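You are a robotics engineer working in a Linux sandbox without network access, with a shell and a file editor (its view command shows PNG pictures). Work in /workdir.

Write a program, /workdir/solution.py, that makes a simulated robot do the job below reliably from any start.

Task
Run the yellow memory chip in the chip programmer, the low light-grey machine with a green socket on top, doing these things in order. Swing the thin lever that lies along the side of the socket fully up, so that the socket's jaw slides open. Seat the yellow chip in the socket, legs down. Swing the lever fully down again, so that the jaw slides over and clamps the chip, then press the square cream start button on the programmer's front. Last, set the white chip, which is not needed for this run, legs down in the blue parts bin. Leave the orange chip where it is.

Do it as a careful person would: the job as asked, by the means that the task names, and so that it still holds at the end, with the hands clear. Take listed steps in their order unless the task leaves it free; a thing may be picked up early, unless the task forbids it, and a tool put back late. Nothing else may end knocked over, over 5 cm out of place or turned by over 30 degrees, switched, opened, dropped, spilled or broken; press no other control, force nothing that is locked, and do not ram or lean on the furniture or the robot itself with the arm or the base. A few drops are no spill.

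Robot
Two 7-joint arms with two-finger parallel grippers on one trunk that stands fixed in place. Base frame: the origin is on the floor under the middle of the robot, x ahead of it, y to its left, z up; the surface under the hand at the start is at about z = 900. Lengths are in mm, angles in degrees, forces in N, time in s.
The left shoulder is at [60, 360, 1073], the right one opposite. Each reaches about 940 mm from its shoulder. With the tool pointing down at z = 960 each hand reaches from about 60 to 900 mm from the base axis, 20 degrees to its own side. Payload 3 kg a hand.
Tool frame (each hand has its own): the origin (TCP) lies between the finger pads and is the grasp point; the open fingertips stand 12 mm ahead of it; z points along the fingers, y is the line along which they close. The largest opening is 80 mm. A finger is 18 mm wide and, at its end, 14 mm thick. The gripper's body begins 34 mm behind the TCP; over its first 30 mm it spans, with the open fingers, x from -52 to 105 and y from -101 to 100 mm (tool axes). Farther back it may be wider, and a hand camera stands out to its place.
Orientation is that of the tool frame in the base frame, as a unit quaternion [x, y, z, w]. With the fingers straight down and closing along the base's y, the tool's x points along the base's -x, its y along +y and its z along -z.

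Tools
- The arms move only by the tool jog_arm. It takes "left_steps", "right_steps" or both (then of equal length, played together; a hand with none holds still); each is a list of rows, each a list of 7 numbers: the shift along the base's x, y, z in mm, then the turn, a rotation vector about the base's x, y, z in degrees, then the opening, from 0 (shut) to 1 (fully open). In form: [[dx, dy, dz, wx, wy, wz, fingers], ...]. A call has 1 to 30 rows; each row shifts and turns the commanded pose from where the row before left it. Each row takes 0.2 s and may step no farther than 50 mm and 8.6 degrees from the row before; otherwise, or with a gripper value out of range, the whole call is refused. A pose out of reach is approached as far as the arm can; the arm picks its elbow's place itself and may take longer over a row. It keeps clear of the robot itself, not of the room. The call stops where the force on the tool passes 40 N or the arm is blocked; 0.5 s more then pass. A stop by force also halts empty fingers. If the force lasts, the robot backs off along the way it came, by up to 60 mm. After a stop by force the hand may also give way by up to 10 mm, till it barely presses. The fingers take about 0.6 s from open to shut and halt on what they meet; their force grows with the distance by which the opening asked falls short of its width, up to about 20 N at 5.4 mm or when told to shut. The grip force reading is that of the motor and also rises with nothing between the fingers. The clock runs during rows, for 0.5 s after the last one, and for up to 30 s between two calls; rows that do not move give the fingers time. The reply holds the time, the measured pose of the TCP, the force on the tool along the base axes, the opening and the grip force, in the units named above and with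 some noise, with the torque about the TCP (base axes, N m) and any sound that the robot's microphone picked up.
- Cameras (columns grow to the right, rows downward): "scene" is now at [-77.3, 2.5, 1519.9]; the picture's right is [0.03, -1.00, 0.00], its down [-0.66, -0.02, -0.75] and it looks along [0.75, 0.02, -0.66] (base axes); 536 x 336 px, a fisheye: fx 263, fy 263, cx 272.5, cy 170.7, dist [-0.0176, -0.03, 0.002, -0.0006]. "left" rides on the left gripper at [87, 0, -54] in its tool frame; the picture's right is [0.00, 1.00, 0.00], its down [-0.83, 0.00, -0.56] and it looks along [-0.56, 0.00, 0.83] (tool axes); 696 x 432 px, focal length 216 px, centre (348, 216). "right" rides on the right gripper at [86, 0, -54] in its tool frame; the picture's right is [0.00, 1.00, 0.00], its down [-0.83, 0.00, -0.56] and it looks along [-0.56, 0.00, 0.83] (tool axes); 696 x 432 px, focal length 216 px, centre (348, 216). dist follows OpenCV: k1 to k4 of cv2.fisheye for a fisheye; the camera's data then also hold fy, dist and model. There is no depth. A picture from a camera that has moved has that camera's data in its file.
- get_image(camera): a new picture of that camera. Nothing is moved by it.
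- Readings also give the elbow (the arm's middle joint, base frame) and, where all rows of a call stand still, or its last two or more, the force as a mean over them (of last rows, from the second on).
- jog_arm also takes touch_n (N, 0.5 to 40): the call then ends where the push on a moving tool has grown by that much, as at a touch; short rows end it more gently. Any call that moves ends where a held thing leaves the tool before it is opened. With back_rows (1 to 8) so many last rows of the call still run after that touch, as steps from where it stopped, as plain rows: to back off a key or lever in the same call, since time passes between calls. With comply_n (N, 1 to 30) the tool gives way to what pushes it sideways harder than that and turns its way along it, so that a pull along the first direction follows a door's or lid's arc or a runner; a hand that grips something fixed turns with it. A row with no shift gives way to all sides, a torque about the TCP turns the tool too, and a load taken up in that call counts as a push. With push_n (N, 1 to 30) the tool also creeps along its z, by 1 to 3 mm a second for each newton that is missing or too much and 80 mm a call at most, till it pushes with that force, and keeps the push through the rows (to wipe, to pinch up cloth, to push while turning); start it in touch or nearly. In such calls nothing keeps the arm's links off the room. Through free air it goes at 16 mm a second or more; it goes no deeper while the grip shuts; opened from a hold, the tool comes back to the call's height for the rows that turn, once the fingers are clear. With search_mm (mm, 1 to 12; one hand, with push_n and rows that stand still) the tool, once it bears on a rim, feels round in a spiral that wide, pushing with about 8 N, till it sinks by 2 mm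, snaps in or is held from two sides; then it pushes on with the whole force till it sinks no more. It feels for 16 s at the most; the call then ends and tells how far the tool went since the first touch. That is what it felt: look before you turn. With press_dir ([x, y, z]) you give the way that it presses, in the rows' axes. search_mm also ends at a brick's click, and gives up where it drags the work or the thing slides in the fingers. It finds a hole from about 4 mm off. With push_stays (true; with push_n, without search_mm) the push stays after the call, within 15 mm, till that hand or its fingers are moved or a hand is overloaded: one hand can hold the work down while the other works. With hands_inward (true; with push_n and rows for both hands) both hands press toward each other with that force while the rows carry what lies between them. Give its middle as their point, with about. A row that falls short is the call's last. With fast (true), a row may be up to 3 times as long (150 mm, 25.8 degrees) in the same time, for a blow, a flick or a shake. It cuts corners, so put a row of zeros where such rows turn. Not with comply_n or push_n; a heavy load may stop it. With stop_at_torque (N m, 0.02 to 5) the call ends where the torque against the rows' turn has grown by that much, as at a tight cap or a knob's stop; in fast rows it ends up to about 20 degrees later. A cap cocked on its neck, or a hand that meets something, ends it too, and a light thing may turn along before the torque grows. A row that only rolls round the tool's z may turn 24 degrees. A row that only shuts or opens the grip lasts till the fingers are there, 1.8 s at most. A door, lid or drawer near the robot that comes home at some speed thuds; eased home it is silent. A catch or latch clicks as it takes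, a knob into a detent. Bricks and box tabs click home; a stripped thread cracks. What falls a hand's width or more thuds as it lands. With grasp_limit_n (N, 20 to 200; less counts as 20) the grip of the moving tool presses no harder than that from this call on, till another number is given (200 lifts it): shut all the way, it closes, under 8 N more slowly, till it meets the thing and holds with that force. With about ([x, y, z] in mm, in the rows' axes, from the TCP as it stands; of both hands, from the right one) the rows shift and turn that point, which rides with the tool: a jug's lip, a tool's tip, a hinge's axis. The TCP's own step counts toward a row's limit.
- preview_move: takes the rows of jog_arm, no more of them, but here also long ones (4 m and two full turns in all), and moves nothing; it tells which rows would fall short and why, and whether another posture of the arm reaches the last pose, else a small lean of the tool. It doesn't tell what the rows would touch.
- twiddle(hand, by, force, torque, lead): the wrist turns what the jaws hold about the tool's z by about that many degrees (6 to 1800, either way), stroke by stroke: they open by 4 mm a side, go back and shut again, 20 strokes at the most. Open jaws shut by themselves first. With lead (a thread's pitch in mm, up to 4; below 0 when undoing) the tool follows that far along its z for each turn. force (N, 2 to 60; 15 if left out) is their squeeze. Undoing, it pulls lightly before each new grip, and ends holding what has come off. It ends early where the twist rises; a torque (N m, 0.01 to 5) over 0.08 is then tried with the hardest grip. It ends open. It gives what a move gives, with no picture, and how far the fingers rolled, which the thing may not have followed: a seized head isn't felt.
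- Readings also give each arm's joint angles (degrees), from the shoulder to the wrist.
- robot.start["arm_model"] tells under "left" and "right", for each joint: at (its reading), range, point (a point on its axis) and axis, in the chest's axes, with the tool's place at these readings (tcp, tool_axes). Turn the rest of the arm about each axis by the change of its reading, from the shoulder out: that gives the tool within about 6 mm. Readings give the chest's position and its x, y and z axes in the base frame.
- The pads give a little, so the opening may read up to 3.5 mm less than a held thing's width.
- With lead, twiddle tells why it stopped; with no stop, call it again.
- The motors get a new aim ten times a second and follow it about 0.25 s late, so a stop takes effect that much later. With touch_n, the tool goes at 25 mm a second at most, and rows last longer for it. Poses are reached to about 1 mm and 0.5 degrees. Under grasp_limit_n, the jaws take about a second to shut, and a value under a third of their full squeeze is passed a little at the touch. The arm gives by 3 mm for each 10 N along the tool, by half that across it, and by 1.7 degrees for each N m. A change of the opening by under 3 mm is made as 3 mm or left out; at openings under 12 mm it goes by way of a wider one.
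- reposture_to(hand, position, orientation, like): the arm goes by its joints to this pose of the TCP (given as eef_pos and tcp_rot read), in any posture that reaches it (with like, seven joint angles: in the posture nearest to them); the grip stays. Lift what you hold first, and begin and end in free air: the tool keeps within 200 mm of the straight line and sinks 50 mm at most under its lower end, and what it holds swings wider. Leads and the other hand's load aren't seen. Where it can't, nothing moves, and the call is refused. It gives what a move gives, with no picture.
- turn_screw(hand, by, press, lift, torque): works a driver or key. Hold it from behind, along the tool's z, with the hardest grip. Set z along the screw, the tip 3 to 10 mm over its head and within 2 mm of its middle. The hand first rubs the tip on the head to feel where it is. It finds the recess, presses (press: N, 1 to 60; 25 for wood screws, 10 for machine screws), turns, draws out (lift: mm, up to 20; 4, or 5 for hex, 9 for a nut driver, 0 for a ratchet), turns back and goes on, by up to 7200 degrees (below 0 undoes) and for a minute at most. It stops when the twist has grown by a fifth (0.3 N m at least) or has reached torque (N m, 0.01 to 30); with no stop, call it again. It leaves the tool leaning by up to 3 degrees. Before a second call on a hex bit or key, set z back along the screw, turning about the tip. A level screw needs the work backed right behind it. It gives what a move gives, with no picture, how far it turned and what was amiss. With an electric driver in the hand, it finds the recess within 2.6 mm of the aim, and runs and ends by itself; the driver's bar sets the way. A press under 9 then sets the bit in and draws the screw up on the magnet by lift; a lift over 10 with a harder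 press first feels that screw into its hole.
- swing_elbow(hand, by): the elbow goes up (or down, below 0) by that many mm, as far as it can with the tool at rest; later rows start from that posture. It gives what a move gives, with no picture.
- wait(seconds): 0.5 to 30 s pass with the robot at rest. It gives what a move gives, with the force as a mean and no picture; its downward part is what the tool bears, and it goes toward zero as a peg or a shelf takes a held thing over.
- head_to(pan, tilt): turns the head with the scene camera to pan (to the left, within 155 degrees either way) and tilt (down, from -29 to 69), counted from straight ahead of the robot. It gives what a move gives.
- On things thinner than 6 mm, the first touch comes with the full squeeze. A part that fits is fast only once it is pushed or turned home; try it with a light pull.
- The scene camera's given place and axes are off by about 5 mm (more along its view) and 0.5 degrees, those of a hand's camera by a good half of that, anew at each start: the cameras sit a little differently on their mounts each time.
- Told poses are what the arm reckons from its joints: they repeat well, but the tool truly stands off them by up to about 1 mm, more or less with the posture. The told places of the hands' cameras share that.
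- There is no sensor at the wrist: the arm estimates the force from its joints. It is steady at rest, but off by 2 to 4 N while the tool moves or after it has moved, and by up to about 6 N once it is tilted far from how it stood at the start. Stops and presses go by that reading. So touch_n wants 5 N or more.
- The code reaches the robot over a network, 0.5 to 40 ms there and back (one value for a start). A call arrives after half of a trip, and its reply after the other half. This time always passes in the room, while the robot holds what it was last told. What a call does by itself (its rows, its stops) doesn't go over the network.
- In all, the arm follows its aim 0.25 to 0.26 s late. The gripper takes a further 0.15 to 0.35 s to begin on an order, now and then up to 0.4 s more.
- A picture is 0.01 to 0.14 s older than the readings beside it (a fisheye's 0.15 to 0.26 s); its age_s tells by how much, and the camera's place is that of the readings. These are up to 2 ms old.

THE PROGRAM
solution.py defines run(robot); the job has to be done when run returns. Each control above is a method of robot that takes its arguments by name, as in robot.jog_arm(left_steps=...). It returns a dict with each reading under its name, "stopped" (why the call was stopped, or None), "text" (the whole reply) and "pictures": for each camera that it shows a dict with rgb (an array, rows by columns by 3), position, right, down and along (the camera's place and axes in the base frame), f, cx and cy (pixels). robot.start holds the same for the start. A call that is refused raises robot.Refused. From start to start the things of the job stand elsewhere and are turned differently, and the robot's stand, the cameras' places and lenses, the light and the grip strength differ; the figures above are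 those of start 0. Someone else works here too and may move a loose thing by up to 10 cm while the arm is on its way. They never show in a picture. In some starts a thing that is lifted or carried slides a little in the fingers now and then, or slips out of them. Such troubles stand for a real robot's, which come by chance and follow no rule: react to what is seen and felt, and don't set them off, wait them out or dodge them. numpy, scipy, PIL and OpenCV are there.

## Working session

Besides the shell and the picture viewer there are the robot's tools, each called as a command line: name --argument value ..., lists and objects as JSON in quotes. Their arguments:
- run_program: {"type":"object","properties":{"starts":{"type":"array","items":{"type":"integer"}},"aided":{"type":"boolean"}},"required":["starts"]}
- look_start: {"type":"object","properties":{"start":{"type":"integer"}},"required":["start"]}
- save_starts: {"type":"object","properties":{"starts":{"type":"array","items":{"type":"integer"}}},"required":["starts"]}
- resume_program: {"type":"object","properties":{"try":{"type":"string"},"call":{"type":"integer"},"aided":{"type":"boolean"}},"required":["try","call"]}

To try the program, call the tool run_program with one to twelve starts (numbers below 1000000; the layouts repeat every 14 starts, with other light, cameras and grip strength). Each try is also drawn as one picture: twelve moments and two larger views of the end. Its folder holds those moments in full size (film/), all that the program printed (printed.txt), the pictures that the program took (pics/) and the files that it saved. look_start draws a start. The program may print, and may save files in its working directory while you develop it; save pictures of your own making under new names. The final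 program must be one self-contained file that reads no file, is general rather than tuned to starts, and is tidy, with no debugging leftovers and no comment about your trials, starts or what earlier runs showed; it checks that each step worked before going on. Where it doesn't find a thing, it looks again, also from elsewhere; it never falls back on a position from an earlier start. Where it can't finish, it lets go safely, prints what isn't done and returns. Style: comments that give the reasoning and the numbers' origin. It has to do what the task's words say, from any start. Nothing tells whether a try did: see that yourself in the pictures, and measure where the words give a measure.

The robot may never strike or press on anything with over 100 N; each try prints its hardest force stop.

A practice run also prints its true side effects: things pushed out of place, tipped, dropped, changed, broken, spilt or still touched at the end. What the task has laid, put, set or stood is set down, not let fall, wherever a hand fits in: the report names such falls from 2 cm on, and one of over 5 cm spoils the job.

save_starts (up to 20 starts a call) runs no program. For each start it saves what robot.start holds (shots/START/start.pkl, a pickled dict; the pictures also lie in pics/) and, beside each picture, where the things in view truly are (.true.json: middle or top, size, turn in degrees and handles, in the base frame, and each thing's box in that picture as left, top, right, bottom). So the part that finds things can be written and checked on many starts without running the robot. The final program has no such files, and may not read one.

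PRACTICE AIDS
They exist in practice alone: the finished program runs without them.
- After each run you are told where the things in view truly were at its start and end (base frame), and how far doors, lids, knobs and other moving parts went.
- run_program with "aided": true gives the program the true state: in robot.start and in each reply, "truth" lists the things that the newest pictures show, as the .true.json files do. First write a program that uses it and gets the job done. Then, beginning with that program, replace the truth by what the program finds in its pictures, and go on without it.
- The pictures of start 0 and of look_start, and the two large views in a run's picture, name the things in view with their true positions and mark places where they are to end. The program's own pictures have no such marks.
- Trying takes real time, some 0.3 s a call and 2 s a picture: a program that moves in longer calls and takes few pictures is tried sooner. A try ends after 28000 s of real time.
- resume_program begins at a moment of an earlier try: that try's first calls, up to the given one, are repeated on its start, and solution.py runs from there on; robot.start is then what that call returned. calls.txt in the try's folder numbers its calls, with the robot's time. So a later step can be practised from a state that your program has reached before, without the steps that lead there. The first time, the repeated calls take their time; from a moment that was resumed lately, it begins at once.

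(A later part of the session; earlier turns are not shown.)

```bash
cd /workdir && ls && wc -l src/*.py && cat src/p1.py
```

```text
__pycache__
ba.py
build.sh
cal.pkl
cal1.py
cal2.py
cal3.pkl
cal3.py
cal4.py
geo.py
lib0.py
mont.py
mounts.pkl
o1.txt
o2.txt
pics
runs
shots
sock.py
solution.py
src
start0
sumlog.py
summ.py
t1.py
t2.py
t3.py
t4.py
t5.py
t6.py
t7.py
t8.py
tv.py
view.py
vv.py
x0.pkl
   62 src/dbg.py
  445 src/p1.py
  570 src/p2.py
 1077 total
"""Runs the yellow memory chip in the chip programmer and puts the white one in the bin.

Every place comes from the hand camera: a template finds a thing roughly in a view
from above, and its edges are then fitted in a close picture. Units: mm, degrees, N.
"""
from collections import namedtuple

import cv2
import numpy as np
from scipy.ndimage import map_coordinates
from scipy.optimize import least_squares
from scipy.spatial import ConvexHull
from scipy.spatial.transform import Rotation

TABLE = 900.0                   # the bench top, as the task gives it
UP = np.array([0.0, 0.0, 1.0])

# The sizes below are those of the parts themselves, measured in pictures of them.
# Chip frame: origin in the middle of its top, x toward the notch.
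CHIP = np.array([37.0, 15.0, 9.3])
LABELS = ((-18.1, -4.4), (6.9, 17.1))   # two coloured labels; the short one is at the notch
LABEL_HALF_WIDTH = 6.1
# Socket frame: origin in the middle of the pocket at the height of its rim, x to the
# back, y to the left. The pocket is 20 x 38.6, the chip lies along y.
RIM = TABLE + 69.0
SOCKET_HALF = (17.9, 27.3)
POCKET_HALF = (10.2, 19.3)
POCKET_DEPTH = 4.7
PIVOT = np.array([0.0, -41.3, 1.0])     # the lever's axis runs along y
KNOB_ARM, KNOB_RADIUS = 32.6, 5.2
LEVER_DOWN = 85.0                       # from upright toward the front
BUTTON = np.array([-77.0, -64.2, -36.0])  # middle of its face; it travels 3 mm
# Bin frame: origin in the middle of the rim, x along its length.
BIN_HALF = np.array([98.8, 74.1])
BIN_RIM, BIN_FLOOR = TABLE + 60.0, TABLE + 4.0


# ---------------------------------------------------------------- geometry

def turn(vector):
    """The rotation matrix of a rotation vector in degrees."""
    return Rotation.from_rotvec(np.array(vector, float), degrees=True).as_matrix()


def turn_vector(matrix):
    return Rotation.from_matrix(matrix).as_rotvec(degrees=True)


def wrap(angle):
    return (angle + 180.0) % 360.0 - 180.0


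def bearing(vector):
    return np.degrees(np.arctan2(vector[1], vector[0]))


def box(xs, ys, zs):
    return np.array([[x, y, z] for x in xs for y in ys for z in zs], float)


class Pose:
    """A place and three axes (the columns of R)."""

    def __init__(self, p, R=np.eye(3)):
        self.p, self.R = np.array(p, float), R

    def __matmul__(self, other):
        return Pose(self.at(other.p), self.R @ other.R)

    def at(self, points):
        return np.asarray(points, float) @ self.R.T + self.p

    def local(self, points):
        return (np.asarray(points, float) - self.p) @ self.R

    def inverse(self):
        return Pose(self.local(np.zeros(3)), self.R.T)

    def shifted(self, shift):
        return Pose(self.p + shift, self.R)

    def lifted_to(self, z):
        return Pose([self.p[0], self.p[1], z], self.R)

    @property
    def yaw(self):
        return bearing(self.R[:, 0])

    @property
    def tilt(self):
        return np.degrees(np.arccos(min(1.0, abs(self.R[2, 2]))))


def level(p, yaw):
    return Pose(p, turn(yaw * UP))


def fingers_down(p, heading=0.0, pitch=0.0, roll=0.0):
    """A tool pose whose camera looks toward heading; pitch swings the fingers that way."""
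    lean = turn([0, -pitch, 0]) @ turn([roll, 0, 0])
    return Pose(p, turn(heading * UP) @ lean @ np.diag([-1.0, 1.0, -1.0]))


# ---------------------------------------------------------------- pictures

# The camera's nominal mount in the tool frame: columns are right, down, along.
MOUNT = Pose([86.3, 0.0, -53.7], turn([0, -34.13, 0]) @ turn([0, 0, 90]))


class View:
    """A hand camera's picture with the camera's pose."""

    def __init__(self, picture, tool, opening, mount=MOUNT):
        self.rgb = picture["rgb"].astype(np.float32)
        self.f = picture["f"]
        self.centre = np.array([picture["cx"], picture["cy"]]) - 0.5   # to pixel middles
        self.tool, self.opening, self.camera = tool, opening, tool @ mount
        # The hand hides part of the picture: its body the last rows, and each finger
        # a pad with a slanted shank above it.
        self.clear = np.ones(self.rgb.shape[:2], np.uint8)
        self.clear[int(self.project(tool.at([22, 0, -33]))[1]):] = 0
        for side in (-1, 1):
            for ys, zs in (((-1, 15), (-8, 13)), ((7, 28), (-34, -7))):
                corners = box((-12, 12), side * (opening / 2 + np.array(ys)), zs)
                outline = self.project(tool.at(corners)).astype(np.int32)
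                cv2.fillConvexPoly(self.clear, cv2.convexHull(outline), 0)

    def project(self, points):
        seen = self.camera.local(points)
        return seen[..., :2] / np.maximum(seen[..., 2:], 1e-3) * self.f + self.centre

    def sample(self, image, points):
        """The image's values at a 2-D array of points; 0 outside the picture."""
        pixels = np.clip(self.project(points), -9, 9999).astype(np.float32)
        return cv2.remap(image, pixels[..., 0], pixels[..., 1], cv2.INTER_LINEAR)

    def on_plane(self, pixels, z):
        rays = np.column_stack([(pixels - self.centre) / self.f, np.ones(len(pixels))])
        rays = rays @ self.camera.R.T
        return self.camera.p + rays * (z - self.camera.p[2]) / np.minimum(rays[:, 2:], -0.05)

    def plane(self, z, step):
        """A grid over the part of a level plane that the picture shows in some detail."""
        rows, columns = self.clear.shape
        corners = self.on_plane(box((0, columns), (0, rows), [0])[:, :2], z)[:, :2]
        limit = min(3 * (self.camera.p[2] - z) + 40, 700)   # beyond, it is seen too flatly
        low = np.maximum(corners.min(0) - 40, self.camera.p[:2] - limit)
        high = np.minimum(corners.max(0) + 40, self.camera.p[:2] + limit)
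        xs, ys = np.meshgrid(np.arange(low[0], high[0], step), np.arange(low[1], high[1], step))
        return np.stack([xs, ys, np.full_like(xs, z)], -1)

    def colour(self, pose, xs, ys):
        """The median colour over a grid of points in a pose's plane."""
        return np.median(self.sample(self.rgb, pose.at(box(xs, ys, [0]))[None])[0], axis=0)

    @property
    def brightness(self):
        return self.rgb.mean(2)


Sighting = namedtuple("Sighting", "score pose")


def match_shape(view, image, z, shape, radius, step, least):
    """Level poses at height z where the image correlates with shape(x, y), the best first."""
    grid = view.plane(z, step)
    flat, clear = view.sample(image, grid), view.sample(view.clear, grid)
    half = int(radius / step)
    xs, ys = np.meshgrid(*[np.arange(-half, half + 1) * step] * 2)
    # The shapes look alike when turned half round. A round window serves every yaw.
    yaws = np.arange(0, 180, 10)
    disc = (np.hypot(xs, ys) <= half * step).astype(np.float32)
    mean, square = (cv2.filter2D(a, -1, disc / disc.sum()) for a in (flat, flat * flat))
    spread = np.sqrt(np.maximum(square - mean ** 2, 0) + 9)   # 3 grey levels of grain
    scores = []
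    for yaw in yaws:
        c, s = np.cos(np.radians(yaw)), np.sin(np.radians(yaw))
        template = shape(c * xs + s * ys, c * ys - s * xs).astype(np.float32)
        template = cv2.GaussianBlur(template, (0, 0), 0.8)
        template = (template - template[disc > 0].mean()) * disc
        template /= np.linalg.norm(template) * np.sqrt(disc.sum())
        scores.append(cv2.filter2D(flat, -1, template) / spread)
    best, which = np.max(scores, 0) * clear, np.argmax(scores, 0)
    peaks = (best > least) & (best == cv2.dilate(best, np.ones((half, half))))
    return [Sighting(best[i, j], level(grid[i, j], yaws[which[i, j]]))
            for i, j in sorted(zip(*np.nonzero(peaks)), key=lambda ij: -best[ij])]


def edge_points(lines):
    """Points every 1.2 mm along lines (from, to, direction of the brighter side)."""
    rows, owners = [], []
    for number, (start, end, brighter) in enumerate(lines):
        length = np.linalg.norm(np.subtract(end, start))
        along = np.subtract(end, start) / length
        for point in np.linspace(start, end, int(length / 1.2) + 2):
            rows.append([point, along, brighter])
            owners.append(number)
    return *np.array(rows, float).transpose(1, 0, 2), np.array(owners)


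def fit_edges(view, image, pose, lines, doubt, reach):
    """Moves a pose until its edge lines lie on the image's edges.

    doubt: how far each of its three shifts and three turns may be off; reach: how many
    pixels that may be. Returns the pose and, for each line, the share of it that is seen.
    """
    points, along, brighter, owners = edge_points(lines)
    image = cv2.GaussianBlur(image, (0, 0), 0.5)

    def moved(x):
        return pose @ Pose(x[:3] * doubt[:3], turn(x[3:6] * doubt[3:]))

    def rise(pixels, normals):
        ahead, behind = (map_coordinates(image, (pixels + d * normals).T[::-1], order=3,
                                         mode="nearest").T for d in (0.5, -0.5))
        return ahead - behind

    # Splines are slow to set up, so only the part of the picture around the thing is kept.
    pixels = view.project(pose.at(points))
    corner = np.clip(pixels.min(0) - reach - 12, 0, np.array(image.shape[::-1]) - 4).astype(int)
    far = np.maximum(pixels.max(0) + reach + 12, corner + 4).astype(int)
    image = image[corner[1]:far[1], corner[0]:far[0]]

    x = np.zeros(7)   # the last number is the blur's swelling of bright areas, in 0.15 px
    for count, width in enumerate((3.0, 2.0, 1.25, 1.25)):
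        now = moved(x)
        pixels, ahead, aside = (view.project(now.at(points + 0.5 * d))
                                for d in (0, along, brighter))
        normals = (ahead - pixels)[:, ::-1] * [-1, 1]
        normals /= np.linalg.norm(normals, axis=1, keepdims=True) + 1e-9
        normals *= np.sign(((aside - pixels) * normals).sum(1, keepdims=True))
        shown = view.sample(np.ones_like(view.clear), now.at(points)[None])[0] > 0
        if count == 0:
            # One shift for all points first, so that none latches on to a neighbouring edge.
            shifts = box(*[np.arange(-reach, reach + 1)] * 2, [0])[:, None, :2]
            gain = np.clip(rise(pixels + shifts - corner, normals), -25, 25).sum(1)
            pixels = pixels + shifts[gain.argmax()]
        offsets = np.arange(-width - 0.25, width + 0.3, 0.25)
        profile = rise(pixels + offsets[:, None, None] * normals - corner, normals)
        top = profile[1:-1].argmax(0) + 1
        low, peak, high = (profile[top + k, np.arange(len(top))] for k in (-1, 0, 1))
        found = shown & (peak >= np.maximum(low, high)) & (peak > 5)
        offset = offsets[top] + 0.125 * (low - high) / np.minimum(low - 2 * peak + high, -1e-6)
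        targets = pixels + offset[:, None] * normals

        def misses(x):
            gap = ((view.project(moved(x).at(points)) - targets) * normals).sum(1)
            return gap[found] - 0.15 * x[6]

        # Neighbouring points err alike, so each counts as good to 0.5 px only. The log
        # lets stray points go.
        def cost(x):
            miss, scale = misses(x), 0.35 * width
            return np.r_[np.sign(miss) * scale * np.sqrt(np.log1p((miss / scale) ** 2)) / 0.5, x]

        x = least_squares(cost, x).x
    seen = np.bincount(owners[found], np.abs(misses(x)) < 0.6, len(lines))
    return moved(x), seen / np.bincount(owners)


def true_mount(view):
    """The camera's real place on the hand, from where it sees the open fingers; or None."""
    lines = []
    for side in (-1, 1):
        # Where the dark pad meets the bright shank, on the pad's front and on its top.
        y, out = side * view.opening / 2, [0, side, 0]
        lines += [([10.5, y + side * 8.08, -4.5], [10.5, y + side * 7.91, 7], out),
                  ([8, y + side * 6.95, -6.7], [-8, y + side * 6.95, -6.7], out)]
    lines = [(MOUNT.local(a), MOUNT.local(b), np.dot(out, MOUNT.R)) for a, b, out in lines]
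    # The mount is off by about 3 mm and 0.3 degrees. An error along the view changes the
    # fingers' spacing in the picture, so the fit begins at several depths.
    fits = [fit_edges(view, view.brightness, view.tool @ MOUNT @ Pose([0, 0, depth]), lines,
                      [2.5, 2.5, 5.0, 0.25, 0.25, 0.25], reach=22) for depth in range(-20, 21, 2)]
    seen, shares = max(fits, key=lambda fit: fit[1].mean())
    return MOUNT @ seen.inverse() @ view.tool @ MOUNT if shares.min() > 0.5 else None


# ---------------------------------------------------------------- finding things

def label_image(view, colour):
    """An image in which labels of this colour are bright."""
    if colour == "yellow":
        return view.rgb[..., :2].mean(2) - view.rgb[..., 2]
    return view.rgb.min(2)


def has_colour(view, chip, colour):
    """Whether both labels have the colour. Yellow's hue is near 48 degrees, orange's near 20."""
    for x in (-11.5, 11.5):
        rgb = view.colour(chip, x + np.arange(-3, 4), np.arange(-4, 5))
        hue, saturation, _ = cv2.cvtColor(rgb[None, None], cv2.COLOR_RGB2HSV)[0, 0]
        if not (34 < hue < 70 and saturation > 0.4 if colour == "yellow" else saturation < 0.25):
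            return False
    return True


def spot_chips(view, colour, floor=TABLE):
    """Rough poses of whatever looks like an upright chip of this colour."""
    image = label_image(view, colour)
    # Only what stands out from its surroundings counts; 41 px is wider than a label.
    around = cv2.medianBlur(np.clip(image, 0, 255).astype(np.uint8), 41)
    image = np.maximum(image - around, 0)

    def labels(x, y):
        return (abs(abs(x) - 11.6) < 6) & (abs(y) < LABEL_HALF_WIDTH)

    def two_patches(chip):
        """Lettering and bright strips lack two like patches with a dark gap between."""
        rows = chip.at(box(np.arange(-15, 16), np.arange(-5, 6), [0])).reshape(31, 11, 3)
        along = view.sample(image, rows).mean(1)
        dimmer, brighter = sorted((along[:8].mean(), along[-8:].mean()))
        return dimmer > max(20, 0.55 * brighter) and along[10:21].min() < 0.55 * dimmer

    return [seen for seen in match_shape(view, image, floor + CHIP[2], labels, 31, 1.25, 0.72)
            if two_patches(seen.pose) and has_colour(view, seen.pose, colour)]


def fit_chip(view, colour, chip, doubt, reach):
    h, lines = LABEL_HALF_WIDTH, []
    for a, b in LABELS:
        lines += [([a, -5, 0], [a, 5, 0], [1, 0, 0]), ([b, -5, 0], [b, 5, 0], [-1, 0, 0]),
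                  ([a + 1.5, h, 0], [b - 1.5, h, 0], [0, -1, 0]),
                  ([a + 1.5, -h, 0], [b - 1.5, -h, 0], [0, 1, 0])]
    return fit_edges(view, label_image(view, colour), chip, lines, doubt, reach)


def measure_chip(view, colour, floor=TABLE):
    """The exact pose of the upright chip in a close view, or None."""
    for _, rough in spot_chips(view, colour, floor)[:3]:
        # The labels' unequal lengths fit only with the notch at the right end.
        fits = [fit_chip(view, colour, rough @ level(np.zeros(3), half_turn),
                         [5, 5, 0.3, 0, 0, 10], 3) for half_turn in (0, 180)]
        chip, shares = max(fits, key=lambda fit: fit[1].mean())
        if shares.mean() > 0.7:
            return chip
    return None


def spot_sockets(view):
    """Rough poses of green blocks on a bright lid, with their front toward the robot."""
    def block(x, y):
        return (abs(x) < SOCKET_HALF[0] + 1) & (abs(y) < SOCKET_HALF[1] + 4)

    green, sockets = np.clip(view.rgb[..., 1] - view.rgb[..., 0], 0, 40), []
    for score, socket in match_shape(view, green, RIM - 1, block, 48, 2.0, 0.6):
        r, g, b = view.colour(socket, np.arange(-14, 15, 2), np.arange(-22, 23, 2))
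        lid = view.colour(socket, (-36, -30, 30, 36), np.arange(-30, 31, 5))
        if r < 0.75 * g and b < 1.05 * g and lid.min() > max(1.15 * g, 0.72 * lid.max()):
            away = socket.R[:2, 0] @ socket.p[:2] > 0
            # The green patch includes the lever's bearing, 9 mm wide, on the right.
            socket = socket @ level(UP, 0 if away else 180) @ Pose([0, 4.5, 0])
            sockets.append(Sighting(score, socket))
    return sockets


def fit_socket(view, socket, reach):
    """Fits the socket's outline against the lid. None if a wall is not where it should be."""
    (a, b), foot = SOCKET_HALF, -4.25
    # A far wall ends against the lid at its top, a near wall at its foot. Walls that are
    # seen almost edge-on are left out.
    eye, walls, corners = socket.local(view.camera.p), [], []
    for side in (-1, 1):
        if not -4 < side * eye[0] - a < 25:
            z = foot * (side * eye[0] > a)
            walls.append(([side * a, 2 - b, z], [side * a, b - 2, z], [side, 0, 0]))
    z = foot * (eye[1] > b)
    walls.append(([2 - a, b, z], [a - 2, b, z], [0, 1, 0]))
    # On the right the lever's bearing leaves only the corners free.
    z = foot * (eye[1] < -b)
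    corners = [([x, -b, z], [x + 2.5, -b, z], [0, -1, 0]) for x in (1.5 - a, a - 4)]
    # In its darkest colour channel a yellow chip is as dark as the socket, unlike the lid.
    socket, shares = fit_edges(view, view.rgb.min(2), socket, walls + corners,
                               [5, 5, 0.4, 0, 0, 8], reach)
    return socket if shares[:len(walls)].min() > 0.55 else None


def measure_socket(view, last_seen=None):
    """The exact pose of the socket in a close view, or None."""
    socket = last_seen and fit_socket(view, last_seen, 3)
    for _, rough in [] if socket else spot_sockets(view)[:2]:
        socket = socket or fit_socket(view, rough, 12)
    return socket and fit_socket(view, socket, 1)


def knob_place(angle):
    """The lever's knob in the socket frame, angle degrees from upright."""
    return PIVOT + turn([0, -angle, 0]) @ (KNOB_ARM * UP)


def lever_angle(view, socket):
    """Where on its arc the black knob is, seen from the front; None if it is not seen."""
    lid = view.colour(socket.shifted(-5 * UP), (-40, -30), np.arange(-20, 21, 5)).max()
    # The knob has a sixth of the lid's brightness; the socket's shaded walls have more
    # than twice that, and are green.
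    shade = view.rgb.max(2) + 2 * np.abs(view.rgb[..., 1] - view.rgb[..., 0])
    dark = (shade < 0.5 * lid).astype(np.uint8) * view.clear
    dark = cv2.morphologyEx(dark, cv2.MORPH_OPEN, np.ones((5, 5)))   # without the thin rod
    _, _, stats, middles = cv2.connectedComponentsWithStats(dark)
    angles = np.arange(-12, 98, 0.25)
    arc = socket.at([knob_place(angle) for angle in angles])
    for area, middle in zip(stats[:, cv2.CC_STAT_AREA], middles):
        gaps = np.linalg.norm(view.project(arc) - middle, axis=1)
        scale = view.f / view.camera.local(arc[gaps.argmin()])[2]   # pixels to a mm
        # The knob is 10.5 mm thick and 12 mm long: it shows about 130 square mm.
        if gaps.min() < 3 * scale and 70 < area / scale ** 2 < 230:
            return angles[gaps.argmin()]
    return None


def find_bin(view):
    """The bin's pose, from the outline of a deep blue patch; None if none has its shape."""
    r, g, b = np.moveaxis(cv2.GaussianBlur(view.rgb, (0, 0), 0.8), 2, 0)
    # The bin is a purer blue than the bench or the machine beside the programmer.
    blue = ((b > 1.5 * g) & (b > 1.6 * r) & (b > g + 10)).astype(np.uint8)
    blue = cv2.morphologyEx(blue, cv2.MORPH_OPEN, np.ones((3, 3)))
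    inner = cv2.erode(view.clear, np.ones((7, 7)), borderValue=0)
    corners = box(*np.outer(BIN_HALF, (-1, 1)), (0, TABLE - BIN_RIM))
    best, best_share = None, 0.0
    for outline in cv2.findContours(blue, cv2.RETR_EXTERNAL, cv2.CHAIN_APPROX_NONE)[0]:
        hull = cv2.convexHull(outline)
        # The bin's outline is convex: dents, and the picture's own borders, are not its edges.
        pixels = np.array([(x, y) for x, y in outline[::2, 0].tolist() if inner[y, x]
                           and cv2.pointPolygonTest(hull, (x, y), True) < 2.5], float)
        if len(pixels) < 40:
            continue
        middle = view.on_plane(hull[:, 0].astype(float), BIN_RIM)
        middle = (middle.min(0) + middle.max(0)) / 2

        def drawn(x):
            return ConvexHull(view.project(level([x[0], x[1], BIN_RIM], x[2]).at(corners)))

        def misses(x):
            sides = drawn(x).equations
            return (pixels @ sides[:, :2].T + sides[:, 2]).max(1) + 0.5

        if np.linalg.norm(middle - view.camera.p) > 800:
            continue
        for yaw in (0, 45, 90, 135):
            x = least_squares(misses, [*middle[:2], yaw], loss="soft_l1", max_nfev=40).x
            # The share of the drawn outline (its "area" in 2-D) that the patch's edge follows.
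            close = np.abs(misses(x)) < 2
            share = 2.2 * close.sum() / drawn(x).area
            if close.mean() > 0.7 and share > max(best_share, 0.5):
                best, best_share = level([x[0], x[1], BIN_RIM], x[2]), share
    return best
```

```bash
cd /workdir && cat src/p2.py
```

```text
# ---------------------------------------------------------------- the arms

class Trouble(Exception):
    """A step cannot be finished."""


class Dropped(Exception):
    """The chip has slipped out of the fingers."""


class Arm:
    """One arm, moved by whole poses. It keeps track of the pose that it was told."""

    def __init__(self, robot, side):
        self.robot, self.side, self.reply = robot, side, robot.start
        self.outward = 1 if side == "left" else -1
        self.shoulder = np.array([60.0, 360.0 * self.outward, 0.0])
        self.aim, self.opening = self.pose, min(self.width, 80.0)
        self.mount, self.loaded = None, False

    @property
    def pose(self):
        return Pose(self.reply[self.side + "_eef_pos"],
                    Rotation.from_quat(self.reply[self.side + "_tcp_rot"]).as_matrix())

    @property
    def width(self):
        return self.reply[self.side + "_grip_width"]

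    def facing(self, point):
        """The heading from the shoulder to a point; the wrist is at ease with it."""
        return bearing(point - self.shoulder)

    def wrist_angle(self, pose):
        """The last joint's angle at a pose, on the turn that its range (-209 to 119) holds."""
        heading = bearing(pose.R[:, 1]) - 90
        return wrap(self.outward * (heading - self.facing(pose.p)) + 45) - 45

    def rows(self, targets, step):
        rows, start = [], self.aim
        for end in targets:
            # The turn about the vertical goes the way that the wrist's range allows.
            spin = (self.facing(end.p) - self.facing(start.p)
                    + self.outward * (self.wrist_angle(end) - self.wrist_angle(start)))
            lean = turn_vector(end.R @ start.R.T @ turn(-spin * UP))
            count = int(max(np.linalg.norm(end.p - start.p) / step,
                            (abs(spin) + np.linalg.norm(lean)) / 8.0)) + 1
            axes = [turn(lean * t) @ turn(spin * t * UP) for t in np.linspace(0, 1, count + 1)]
            rows += [[*((end.p - start.p) / count).tolist(), *turn_vector(b @ a.T).tolist(),
                      self.opening / 80.0] for a, b in zip(axes, axes[1:])]
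            start = end
        return rows

    def move(self, *targets, step=45.0, **options):
        """Moves through the targets. False if it was stopped or fell short."""
        rows = self.rows(targets, step)
        for first in range(0, len(rows), 30):
            self.reply = self.robot.jog_arm(**{self.side + "_steps": rows[first:first + 30]},
                                            **options)
            arrived = not self.reply["stopped"] and "out of reach" not in self.reply["text"]
            # After a stop the robot's own commanded pose is where the tool stands.
            self.aim = targets[-1] if arrived and first + 30 >= len(rows) else self.pose
            self.check_load()
            if not arrived:
                return False
        return True

    def check_load(self):
        # Even on its narrowest side a chip keeps the fingers 6 mm apart.
        if self.loaded and self.width < 5:
            self.loaded = False
            raise Dropped

    def go(self, *targets, step=45.0):
        """A move through free air, which has to arrive."""
        # A second try begins from the pose that the robot fell back to.
        if not (self.move(*targets, step=step) or self.move(targets[-1], step=step)):
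            raise Trouble("the arm did not reach its pose")

    def feel(self, *targets, force=5.0, step=1.0):
        """A slow move that ends at a touch. True if it touched."""
        return not self.move(*targets, step=step, touch_n=force)

    def can_reach(self, *targets):
        """Whether the arm gets through the targets, with 12 degrees to spare at the wrist."""
        if any(abs(self.wrist_angle(pose) + 45) > 152 for pose in targets):
            return False
        rows = self.rows(targets, 150.0)
        # The preview takes 30 rows, but long ones, so short ones are joined.
        joined = []
        for part in np.array_split(np.array(rows), min(len(rows), 30)):
            axes = np.eye(3)
            for row in part:
                axes = turn(row[3:6]) @ axes
            joined.append([*part[:, :3].sum(0).tolist(), *turn_vector(axes).tolist(), rows[0][6]])
        try:
            preview = self.robot.preview_move(**{self.side + "_steps": joined})
        except self.robot.Refused:
            return False
        return "fall short" not in preview["text"]

    def grip(self, opening):
        self.opening, self.loaded = opening, False
        self.move(self.aim)

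    def rise_to(self, z):
        if self.aim.p[2] < z - 1:
            self.go(self.aim.lifted_to(z))

    def view(self, picture):
        if self.mount is None and self.width > 75:
            self.mount = true_mount(View(picture, self.pose, self.width))
        return View(picture, self.pose, self.width, self.mount or MOUNT)

    def look(self):
        # The arm settles for a moment after a move, and the picture lags the readings.
        self.reply = self.robot.wait(seconds=0.5)
        self.check_load()
        return self.view(self.robot.get_image(camera=self.side)["pictures"][self.side])


# ---------------------------------------------------------------- the job

# Heights of the tool. The fingertips are 12 mm lower, the hand's body 34 mm higher.
HIGH = TABLE + 230.0      # the fingertips pass over every machine
CARRY = TABLE + 110.0     # a held chip passes over the bin, the hand's body over the machines
# The fingers reach this far down the chip's sides: any deeper, and the socket's rim
# would stop them before the chip is in the pocket.
BITE = 5.0
FINGERTIP = 12.0


# Pitch and roll of the hand on a chip. A pitch brings a far or near chip into reach;
# a roll lifts one end of the hand's body over the bin's rim.
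UPRIGHT = [(0, 0)]
LEANS = UPRIGHT + [(12, 0), (-12, 0), (0, 8), (0, -8), (24, 0), (-22, 0), (0, 14), (0, -14)]


def grasp_of(chip, heading, pitch=0, roll=0):
    """The tool's pose on a chip; at heading 0 or 180 it closes across the chip's width."""
    # A leaning hand is held higher, or its lower finger would meet the bench.
    rise = 0.22 * abs(roll) + 0.05 * abs(pitch)
    return chip @ fingers_down([0, 0, rise - BITE], heading, pitch, roll) @ Pose([0, 0, -FINGERTIP])


def is_bare(view, point, chip):
    """Whether the bench within 45 mm of a point looks like that around the chip."""
    bench = view.colour(chip.lifted_to(TABLE), (-35, -30, 30, 35), np.arange(-30, 31, 5))
    points = point + box(*[np.arange(-45, 46, 3)] * 2, [0])
    points = points[np.linalg.norm((points - chip.p)[:, :2], axis=1) > 32][None]
    ratio = view.sample(view.rgb, points)[0] / bench
    # Shadows darken all colours alike.
    alike = (np.ptp(ratio, axis=1) < 0.2) & (abs(ratio.mean(1) - 1) < 0.35)
    return np.mean(alike & (view.sample(view.clear, points)[0] > 0)) > 0.98


def clears_bin(tool, bin_pose, margin=7):
    """Whether the hand at this pose stays away from the bin's walls."""
    if bin_pose is None:
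        return True
    parts = np.vstack([box((-14, 14), np.linspace(-101, 101, 21), (-34, -44)),   # body
                       box((-52, -30), (-18, 18), [-44]),                        # block behind it
                       box((80, 100), (-18, 18), [-47]),                         # camera
                       box((-10, 10), (-42, -20, 0, 20, 42), (12, -10))])        # fingers
    local = bin_pose.local(tool.at(parts))
    outside = (np.abs(local[:, :2]) - BIN_HALF).max(1)
    return not np.any((local[:, 2] < 3) & (np.abs(outside + 3) < margin + 3))


class Job:
    def __init__(self, robot):
        self.left, self.arm = Arm(robot, "left"), Arm(robot, "right")
        self.overviews = [arm.view(robot.start["pictures"][arm.side])
                          for arm in (self.left, self.arm)]
        self.socket = self.bin = None

    # ------------------------------------------------------------ getting about

    def travel(self, target):
        """Takes the hand to a pose: over the machines, unless it is close by."""
        arm = self.arm

        def high(pose):
            """The pose lifted, and drawn in to the 700 mm that the arm reaches up there."""
            out = (pose.p - arm.shoulder) * [1, 1, 0]
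            inward = out * min(0, 700 / np.linalg.norm(out) - 1)
            return pose.shifted(inward).lifted_to(max(HIGH, pose.p[2]))

        if np.linalg.norm((target.p - arm.aim.p)[:2]) < 130:
            z = max(arm.aim.p[2], target.p[2])
            stops = [arm.aim.lifted_to(min(z, CARRY + 30))] if arm.aim.p[2] < min(z, CARRY) else []
            stops += [target.lifted_to(CARRY + 30)] if target.p[2] < CARRY < z else []
        else:
            stops = [high(arm.aim), high(target)]
        for stop in stops:
            if min(np.linalg.norm(stop.p - other.p) for other in (arm.aim, target)) > 2:
                arm.go(stop)
        arm.go(target)

    def look_from(self, point, z, heading=None):
        """A picture of a point from the nearest pose over it that the arm reaches, or None."""
        arm = self.arm
        facing = arm.facing(point)
        radius = np.linalg.norm((point - arm.shoulder)[:2])
        if not 150 < radius < 900:
            return None
        # The camera sees 400 mm ahead of the tool from these heights, but only 110 behind.
        radius = np.clip(radius, 300, 700 if z >= HIGH else 760)
        self.travel(fingers_down(arm.shoulder + radius * turn(facing * UP)[:, 0],
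                                 facing if heading is None else heading).lifted_to(z))
        view = arm.look()
        self.bin = find_bin(view) or self.bin
        return view

    def overview(self, point):
        view = self.look_from(point, HIGH)
        if view:
            self.overviews.append(view)
        return view

    def candidates(self, spot, hint):
        """Places to look at: the hint, what earlier pictures show, then a sweep of the bench."""
        if hint is not None:
            yield hint
        seen = [sighting for view in self.overviews[-6:] for sighting in spot(view)]
        for sighting in sorted(seen, key=lambda sighting: -sighting.score)[:4]:
            yield sighting.pose.p
        for radius, heading in ((300, 0), (300, 50), (560, 35), (560, 0), (560, -35), (300, -50)):
            yield self.arm.shoulder + radius * turn(heading * UP)[:, 0]

    def find(self, spot, measure, hint=None):
        """Spots a thing from over the machines and measures it; None if it is nowhere."""
        visited = []
        for point in self.candidates(spot, hint):
            if any(np.linalg.norm((point - other)[:2]) < 40 for other in visited):
                continue
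            visited.append(point)
            # The hand only comes down to what a fresh picture from above confirms.
            view = self.overview(point)
            for sighting in spot(view)[:2] if view else []:
                if np.linalg.norm((sighting.pose.p - view.tool.p)[:2]) > 220:
                    view = self.overview(sighting.pose.p)
                    near = [other for other in (spot(view) if view else [])
                            if np.linalg.norm(other.pose.p - sighting.pose.p) < 120]
                    if not near:
                        continue
                    sighting = near[0]
                exact = measure(sighting.pose)
                if exact is not None:
                    return exact
        return None

    # ------------------------------------------------------------ the programmer

    def find_socket(self):
        def measure(rough):
            view = self.look_from(rough.p, RIM + 85, rough.yaw)
            return view and measure_socket(view)

        self.socket = self.find(spot_sockets, measure, self.socket and self.socket.p)
        if self.socket is None:
            raise Trouble("the socket was not found")

    def look_at_socket(self, pose):
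        """Measures the socket anew from a pose in its frame: the programmer stands loose."""
        for _ in range(3):
            wanted = self.socket @ pose
            self.travel(wanted)
            view = self.arm.look()
            socket = measure_socket(view, self.socket)
            if socket is None:
                self.find_socket()
                continue
            self.socket = socket
            if np.linalg.norm((socket @ pose).p - wanted.p) < 12:
                return view
        raise Trouble("the socket could not be measured")

    def read_lever(self):
        self.arm.opening = 80.0
        for aside in (-20, -40):
            view = self.look_at_socket(fingers_down([-5, aside, 68]))
            angle = lever_angle(view, self.socket)
            if angle is not None:
                return angle
        raise Trouble("the lever was not seen")

    def swing_lever(self, start, end):
        """Takes the knob between the fingertips and leads it along its arc."""
        arm = self.arm

        def at_knob(angle):
            # The tool stands 6.5 mm over the knob, so that the fingertips miss the lid.
            return self.socket @ fingers_down(knob_place(angle) + 6.5 * UP)

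        arm.opening = 26.0
        arm.go(at_knob(start).lifted_to(RIM + 68))
        arm.go(at_knob(start).shifted(14 * UP))
        if not arm.feel(at_knob(start), step=3.0, force=8.0):
            arm.grip(0.0)
            if arm.width > KNOB_RADIUS:
                angles = np.linspace(start, end, int(abs(end - start) / 5) + 2)[1:]
                arm.move(*map(at_knob, angles))
            arm.grip(26.0)
        arm.rise_to(RIM + 68)

    def push_lever_up(self, angle, force):
        """The knob rolls in the grip and lags; shut fingers push it the last degrees."""
        arm = self.arm

        def before_knob(angle, gap):
            return self.socket @ fingers_down(knob_place(angle) + [-14.2 - gap, 0, 10])

        arm.opening = 0.0
        arm.go(before_knob(angle, 5).lifted_to(RIM + 68))
        arm.go(before_knob(angle, 5))
        arm.feel(before_knob(0, -1.5), force=force)
        arm.go(before_knob(0, 6))
        arm.rise_to(RIM + 68)

    def push_lever_down(self, angle, force):
        """Shut fingers press the knob the last degrees, where a grip would meet the lid."""
        arm = self.arm

        def over_knob(angle, gap):
            return self.socket @ fingers_down(knob_place(angle) + (FINGERTIP + KNOB_RADIUS + gap) * UP)

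        arm.opening = 0.0
        arm.go(over_knob(angle, 5).lifted_to(RIM + 68))
        arm.go(over_knob(angle, 5))
        arm.feel(over_knob(LEVER_DOWN, -2.5), force=force)
        arm.rise_to(RIM + 68)

    def set_lever(self, up):
        goal = 0.0 if up else LEVER_DOWN
        angle, force = self.read_lever(), 6.0
        for _ in range(5):
            if abs(angle - goal) > 18:
                self.swing_lever(angle, 0.0 if up else LEVER_DOWN - 5)
                angle = self.read_lever()
            if abs(angle - goal) <= 18:
                (self.push_lever_up if up else self.push_lever_down)(angle, force)
                angle, force = self.read_lever(), force + 4
                # The knob's picture tells its angle to about 2 degrees.
                if abs(angle - goal) < 4:
                    return
        raise Trouble("the lever did not go fully " + ("up" if up else "down"))

    def press_button(self):
        arm = self.arm

        def pressing(depth):
            # Pitched 25 degrees, the shut fingers lead with an edge and the hand's body
            # stays over the lid.
            return self.socket @ fingers_down(BUTTON + [depth, 0, 0], 0, 25) @ Pose([9, 0, -FINGERTIP])

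        arm.opening = 0.0
        arm.go(pressing(-25).lifted_to(RIM + 68))
        arm.go(pressing(-25))
        arm.go(pressing(-5))
        clicked = False
        for depth, force in ((4.5, 8.0), (6.5, 15.0), (9.0, 25.0)):
            arm.feel(pressing(depth), force=force)
            clicked = "click" in arm.reply["text"]
            if clicked:
                break
        arm.go(pressing(-25))
        arm.rise_to(RIM + 68)
        if not clicked:
            raise Trouble("the start button did not click")

    # ------------------------------------------------------------ chips

    def find_chip(self, colour, hint):
        def measure(rough):
            view = self.look_from(rough.p, CARRY + 30)
            return view and measure_chip(view, colour)

        self.arm.opening = 80.0
        chip = self.find(lambda view: spot_chips(view, colour), measure, hint)
        if chip is None:
            raise Trouble(f"the {colour} chip was not found")
        return chip

    def grasps(self, chip, turns, leans):
        """Reachable tool poses on the chip, turned against it by one of the turns."""
        arm = self.arm
        for pitch, roll in leans:
            poses = [grasp_of(chip, heading, pitch, roll) for heading in turns]
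            for pose in sorted(poses, key=lambda pose: abs(arm.wrist_angle(pose) + 45)):
                if clears_bin(pose, self.bin) and arm.can_reach(pose.lifted_to(CARRY), pose):
                    yield pose

    def take(self, colour, chip, grasp):
        """Grips the chip and lifts it. Returns its pose in the tool frame, or None."""
        arm = self.arm
        arm.opening = 80.0
        self.travel(grasp.lifted_to(max(grasp.p[2] + 50, BIN_RIM + 20)))
        # A last look, in case someone has moved it.
        floor = chip.p[2] - CHIP[2]
        now = measure_chip(arm.look(), colour, floor)
        if now is None or np.linalg.norm(now.p - chip.p) > 5 or abs(wrap(now.yaw - chip.yaw)) > 6:
            return None
        grasp = now @ chip.inverse() @ grasp
        across = np.abs(now.R[:, :2].T @ grasp.R[:, 1]) @ CHIP[:2]
        arm.opening = across + 12
        arm.go(grasp.lifted_to(arm.aim.p[2]))
        if not arm.feel(grasp.shifted(8 * UP), step=5.0, force=8.0) and not arm.feel(grasp, step=2.0, force=8.0):
            arm.grip(0.0)
            # The pads give, so the opening may read up to 3.5 mm under the width.
            if across - 5 < arm.width < across + 3:
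                held, arm.loaded = arm.pose.inverse() @ now, True
                arm.go(arm.aim.lifted_to(max(CARRY, grasp.p[2] + 50)), step=20.0)
                return held
            arm.grip(across + 12)
        arm.rise_to(CARRY)
        return None

    def set_down(self, held, chip):
        """Lowers the held chip to a pose, by touch, and lets go. False if it met something."""
        arm = self.arm
        tool = chip @ held.inverse()
        arm.go(tool.lifted_to(max(arm.aim.p[2], CARRY)), step=30.0)
        if not arm.feel(tool.shifted(9 * UP), step=5.0, force=8.0):
            arm.feel(tool.shifted(-2 * UP))
        arrived = arm.pose.p[2] < tool.p[2] + 9
        if arrived:
            arm.grip(arm.width + 12)
        arm.rise_to(CARRY)
        return arrived

    def measure_held(self, held, view):
        """Where the yellow chip sits in the fingers now; it may have slid."""
        fits = [fit_chip(view, "yellow", view.tool @ held.shifted([slid, 0, 0]),
                         [6, 0.5, 1.0, 2, 8, 1.5], 6) for slid in (0, -4, 4, -8, 8)]
        chip, shares = max(fits, key=lambda fit: fit[1].mean())
        return view.tool.inverse() @ chip if shares.mean() > 0.7 else None

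    def insert(self, held):
        """Puts the held chip into the pocket. False if it is still in the hand or lost."""
        arm = self.arm

        def tool_at(gap, height, tilt):
            """The chip's left end this far from the left wall and over the rim, and dipped."""
            # The lid says NOTCH RIGHT.
            end = Pose([0, POCKET_HALF[1] - gap, height], turn([-tilt, 0, 0]) @ turn(-90 * UP))
            return self.socket @ end @ Pose([CHIP[0] / 2, 0, CHIP[2]]) @ held.inverse()

        # From 50 mm up the chip hides nothing of the socket. The hand turns while it is
        # still in front of the machines.
        over = self.socket.inverse() @ tool_at(0.8, 48, 0)
        if np.linalg.norm((arm.aim.p - self.socket.p)[:2]) > 100:
            arm.go((self.socket @ over.shifted([-220, 0, 0])).lifted_to(CARRY), step=30.0)
            arm.go(self.socket @ over, step=30.0)
        held = self.measure_held(held, self.look_at_socket(over))
        if not held:
            return False
        # The pocket is only 1.6 mm longer than the chip. So one end dips in well short of
        # its wall and slides up to it, and then the other end comes down.
        arm.go(tool_at(3, 7, 8))
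        if arm.feel(tool_at(3, -2.5, 8)):
            arm.rise_to(RIM + 68)
            return False
        arm.move(tool_at(-0.3, -2.5, 8), tool_at(-0.3, -2.5, 4), tool_at(-0.3, -2.5, 2), tool_at(-0.3, -2.5, 0), step=1.0)
        arm.feel(tool_at(0.6, -POCKET_DEPTH - 2, 0))
        arm.grip(CHIP[1] + 10)
        arm.rise_to(RIM + 68)
        return True

    def chip_in_socket(self):
        """The yellow chip's pose in the socket frame, or None if it is not there."""
        self.arm.opening = 80.0
        view = self.look_at_socket(self.socket.inverse() @ self.arm.aim)
        seated = self.socket @ level([0, 0, CHIP[2] - POCKET_DEPTH], -90)
        chip, shares = fit_chip(view, "yellow", seated, [2, 2, 1.5, 3, 6, 3], 6)
        return self.socket.inverse() @ chip if shares.mean() > 0.7 else None

    def free_place(self, chip, held, view):
        """A pose on bare bench near the chip where it can be set down and gripped upright."""
        arm = self.arm
        shifts = sorted(box(*[np.arange(-280, 281, 20)] * 2, [0]), key=np.linalg.norm)
        for point in chip.lifted_to(TABLE).p + shifts:
            if not 300 < np.linalg.norm((point - arm.shoulder)[:2]) < 700 or not is_bare(view, point, chip):
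                continue
            for spin in sorted(range(-150, 181, 30), key=abs):
                place = level(point + CHIP[2] * UP, chip.yaw + spin)
                tools = place @ held.inverse(), grasp_of(place, 180)
                if (all(clears_bin(tool, self.bin, 20) and abs(arm.wrist_angle(tool) + 45) < 135
                        for tool in tools) and arm.can_reach(*tools)):
                    return place
        raise Trouble("there is no free place to set the chip down")

    def relay(self, chip):
        """Moves the yellow chip to where the grip that the socket needs is possible."""
        grasp = next(self.grasps(chip, (0, 180, 90, 270), LEANS), None)
        if grasp is None:
            raise Trouble("the yellow chip cannot be reached")
        place = self.free_place(chip, grasp.inverse() @ chip, self.overviews[-1])
        held = self.take("yellow", chip, grasp)
        if held:
            self.set_down(held, place)

    def seat_yellow(self):
        hint = None
        for _ in range(6):
            chip = self.find_chip("yellow", hint)
            # With the notch toward the camera, the camera ends up over the lever and not
            # beside the tall machine on the other side.
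            grasp = next(self.grasps(chip, [180], UPRIGHT), None)
            try:
                if grasp is None:
                    self.relay(chip)
                else:
                    held = self.take("yellow", chip, grasp)
                    if held and self.insert(held):
                        chip = self.chip_in_socket()
                        return
            except Dropped:
                pass
            hint = self.arm.pose.p
        raise Trouble("the yellow chip is not seated")

    def bin_white(self):
        arm, hint = self.arm, None
        for _ in range(4):
            chip = self.find_chip("white", hint)
            grasp = next(self.grasps(chip, (0, 180, 90, 270), LEANS), None)
            if grasp is None:
                raise Trouble("no grasp")
            try:
                held = self.take("white", chip, grasp)
                if not held:
                    continue
                for _ in range(2):
                    # The hand is longer than the bin, and fits into it only along a diagonal.
                    poses = [self.bin @ fingers_down(np.zeros(3), heading) for heading in (57, 123, 237, 303)]
                    tool = min(poses, key=lambda pose: abs(arm.wrist_angle(pose) - arm.wrist_angle(arm.aim)) + 1000 * (abs(arm.wrist_angle(pose) + 45) > 140))
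                    arm.go(tool.lifted_to(CARRY + 30), step=30.0)
                    self.bin = find_bin(arm.look()) or self.bin
                chip = tool @ held
                if self.set_down(held, level([chip.p[0], chip.p[1], BIN_FLOOR + CHIP[2]], chip.yaw)):
                    arm.opening = 80.0
                    arm.go(arm.aim.lifted_to(CARRY + 10))
                    if measure_chip(arm.look(), "white", BIN_FLOOR):
                        return
            except Dropped:
                pass
            hint = arm.pose.p
        raise Trouble("the white chip is not in the bin")

    def run(self):
        self.left.go(fingers_down(self.left.shoulder + [480, -20, HIGH + 70]))
        for view in self.overviews:
            self.bin = find_bin(view) or self.bin
        self.find_socket()
        self.set_lever(up=True)
        self.seat_yellow()
        self.set_lever(up=False)
        self.press_button()
        self.bin_white()
        self.arm.rise_to(HIGH)


def run(robot):
    try:
        Job(robot).run()
    except Trouble as trouble:
        print("Not done:", trouble)
```

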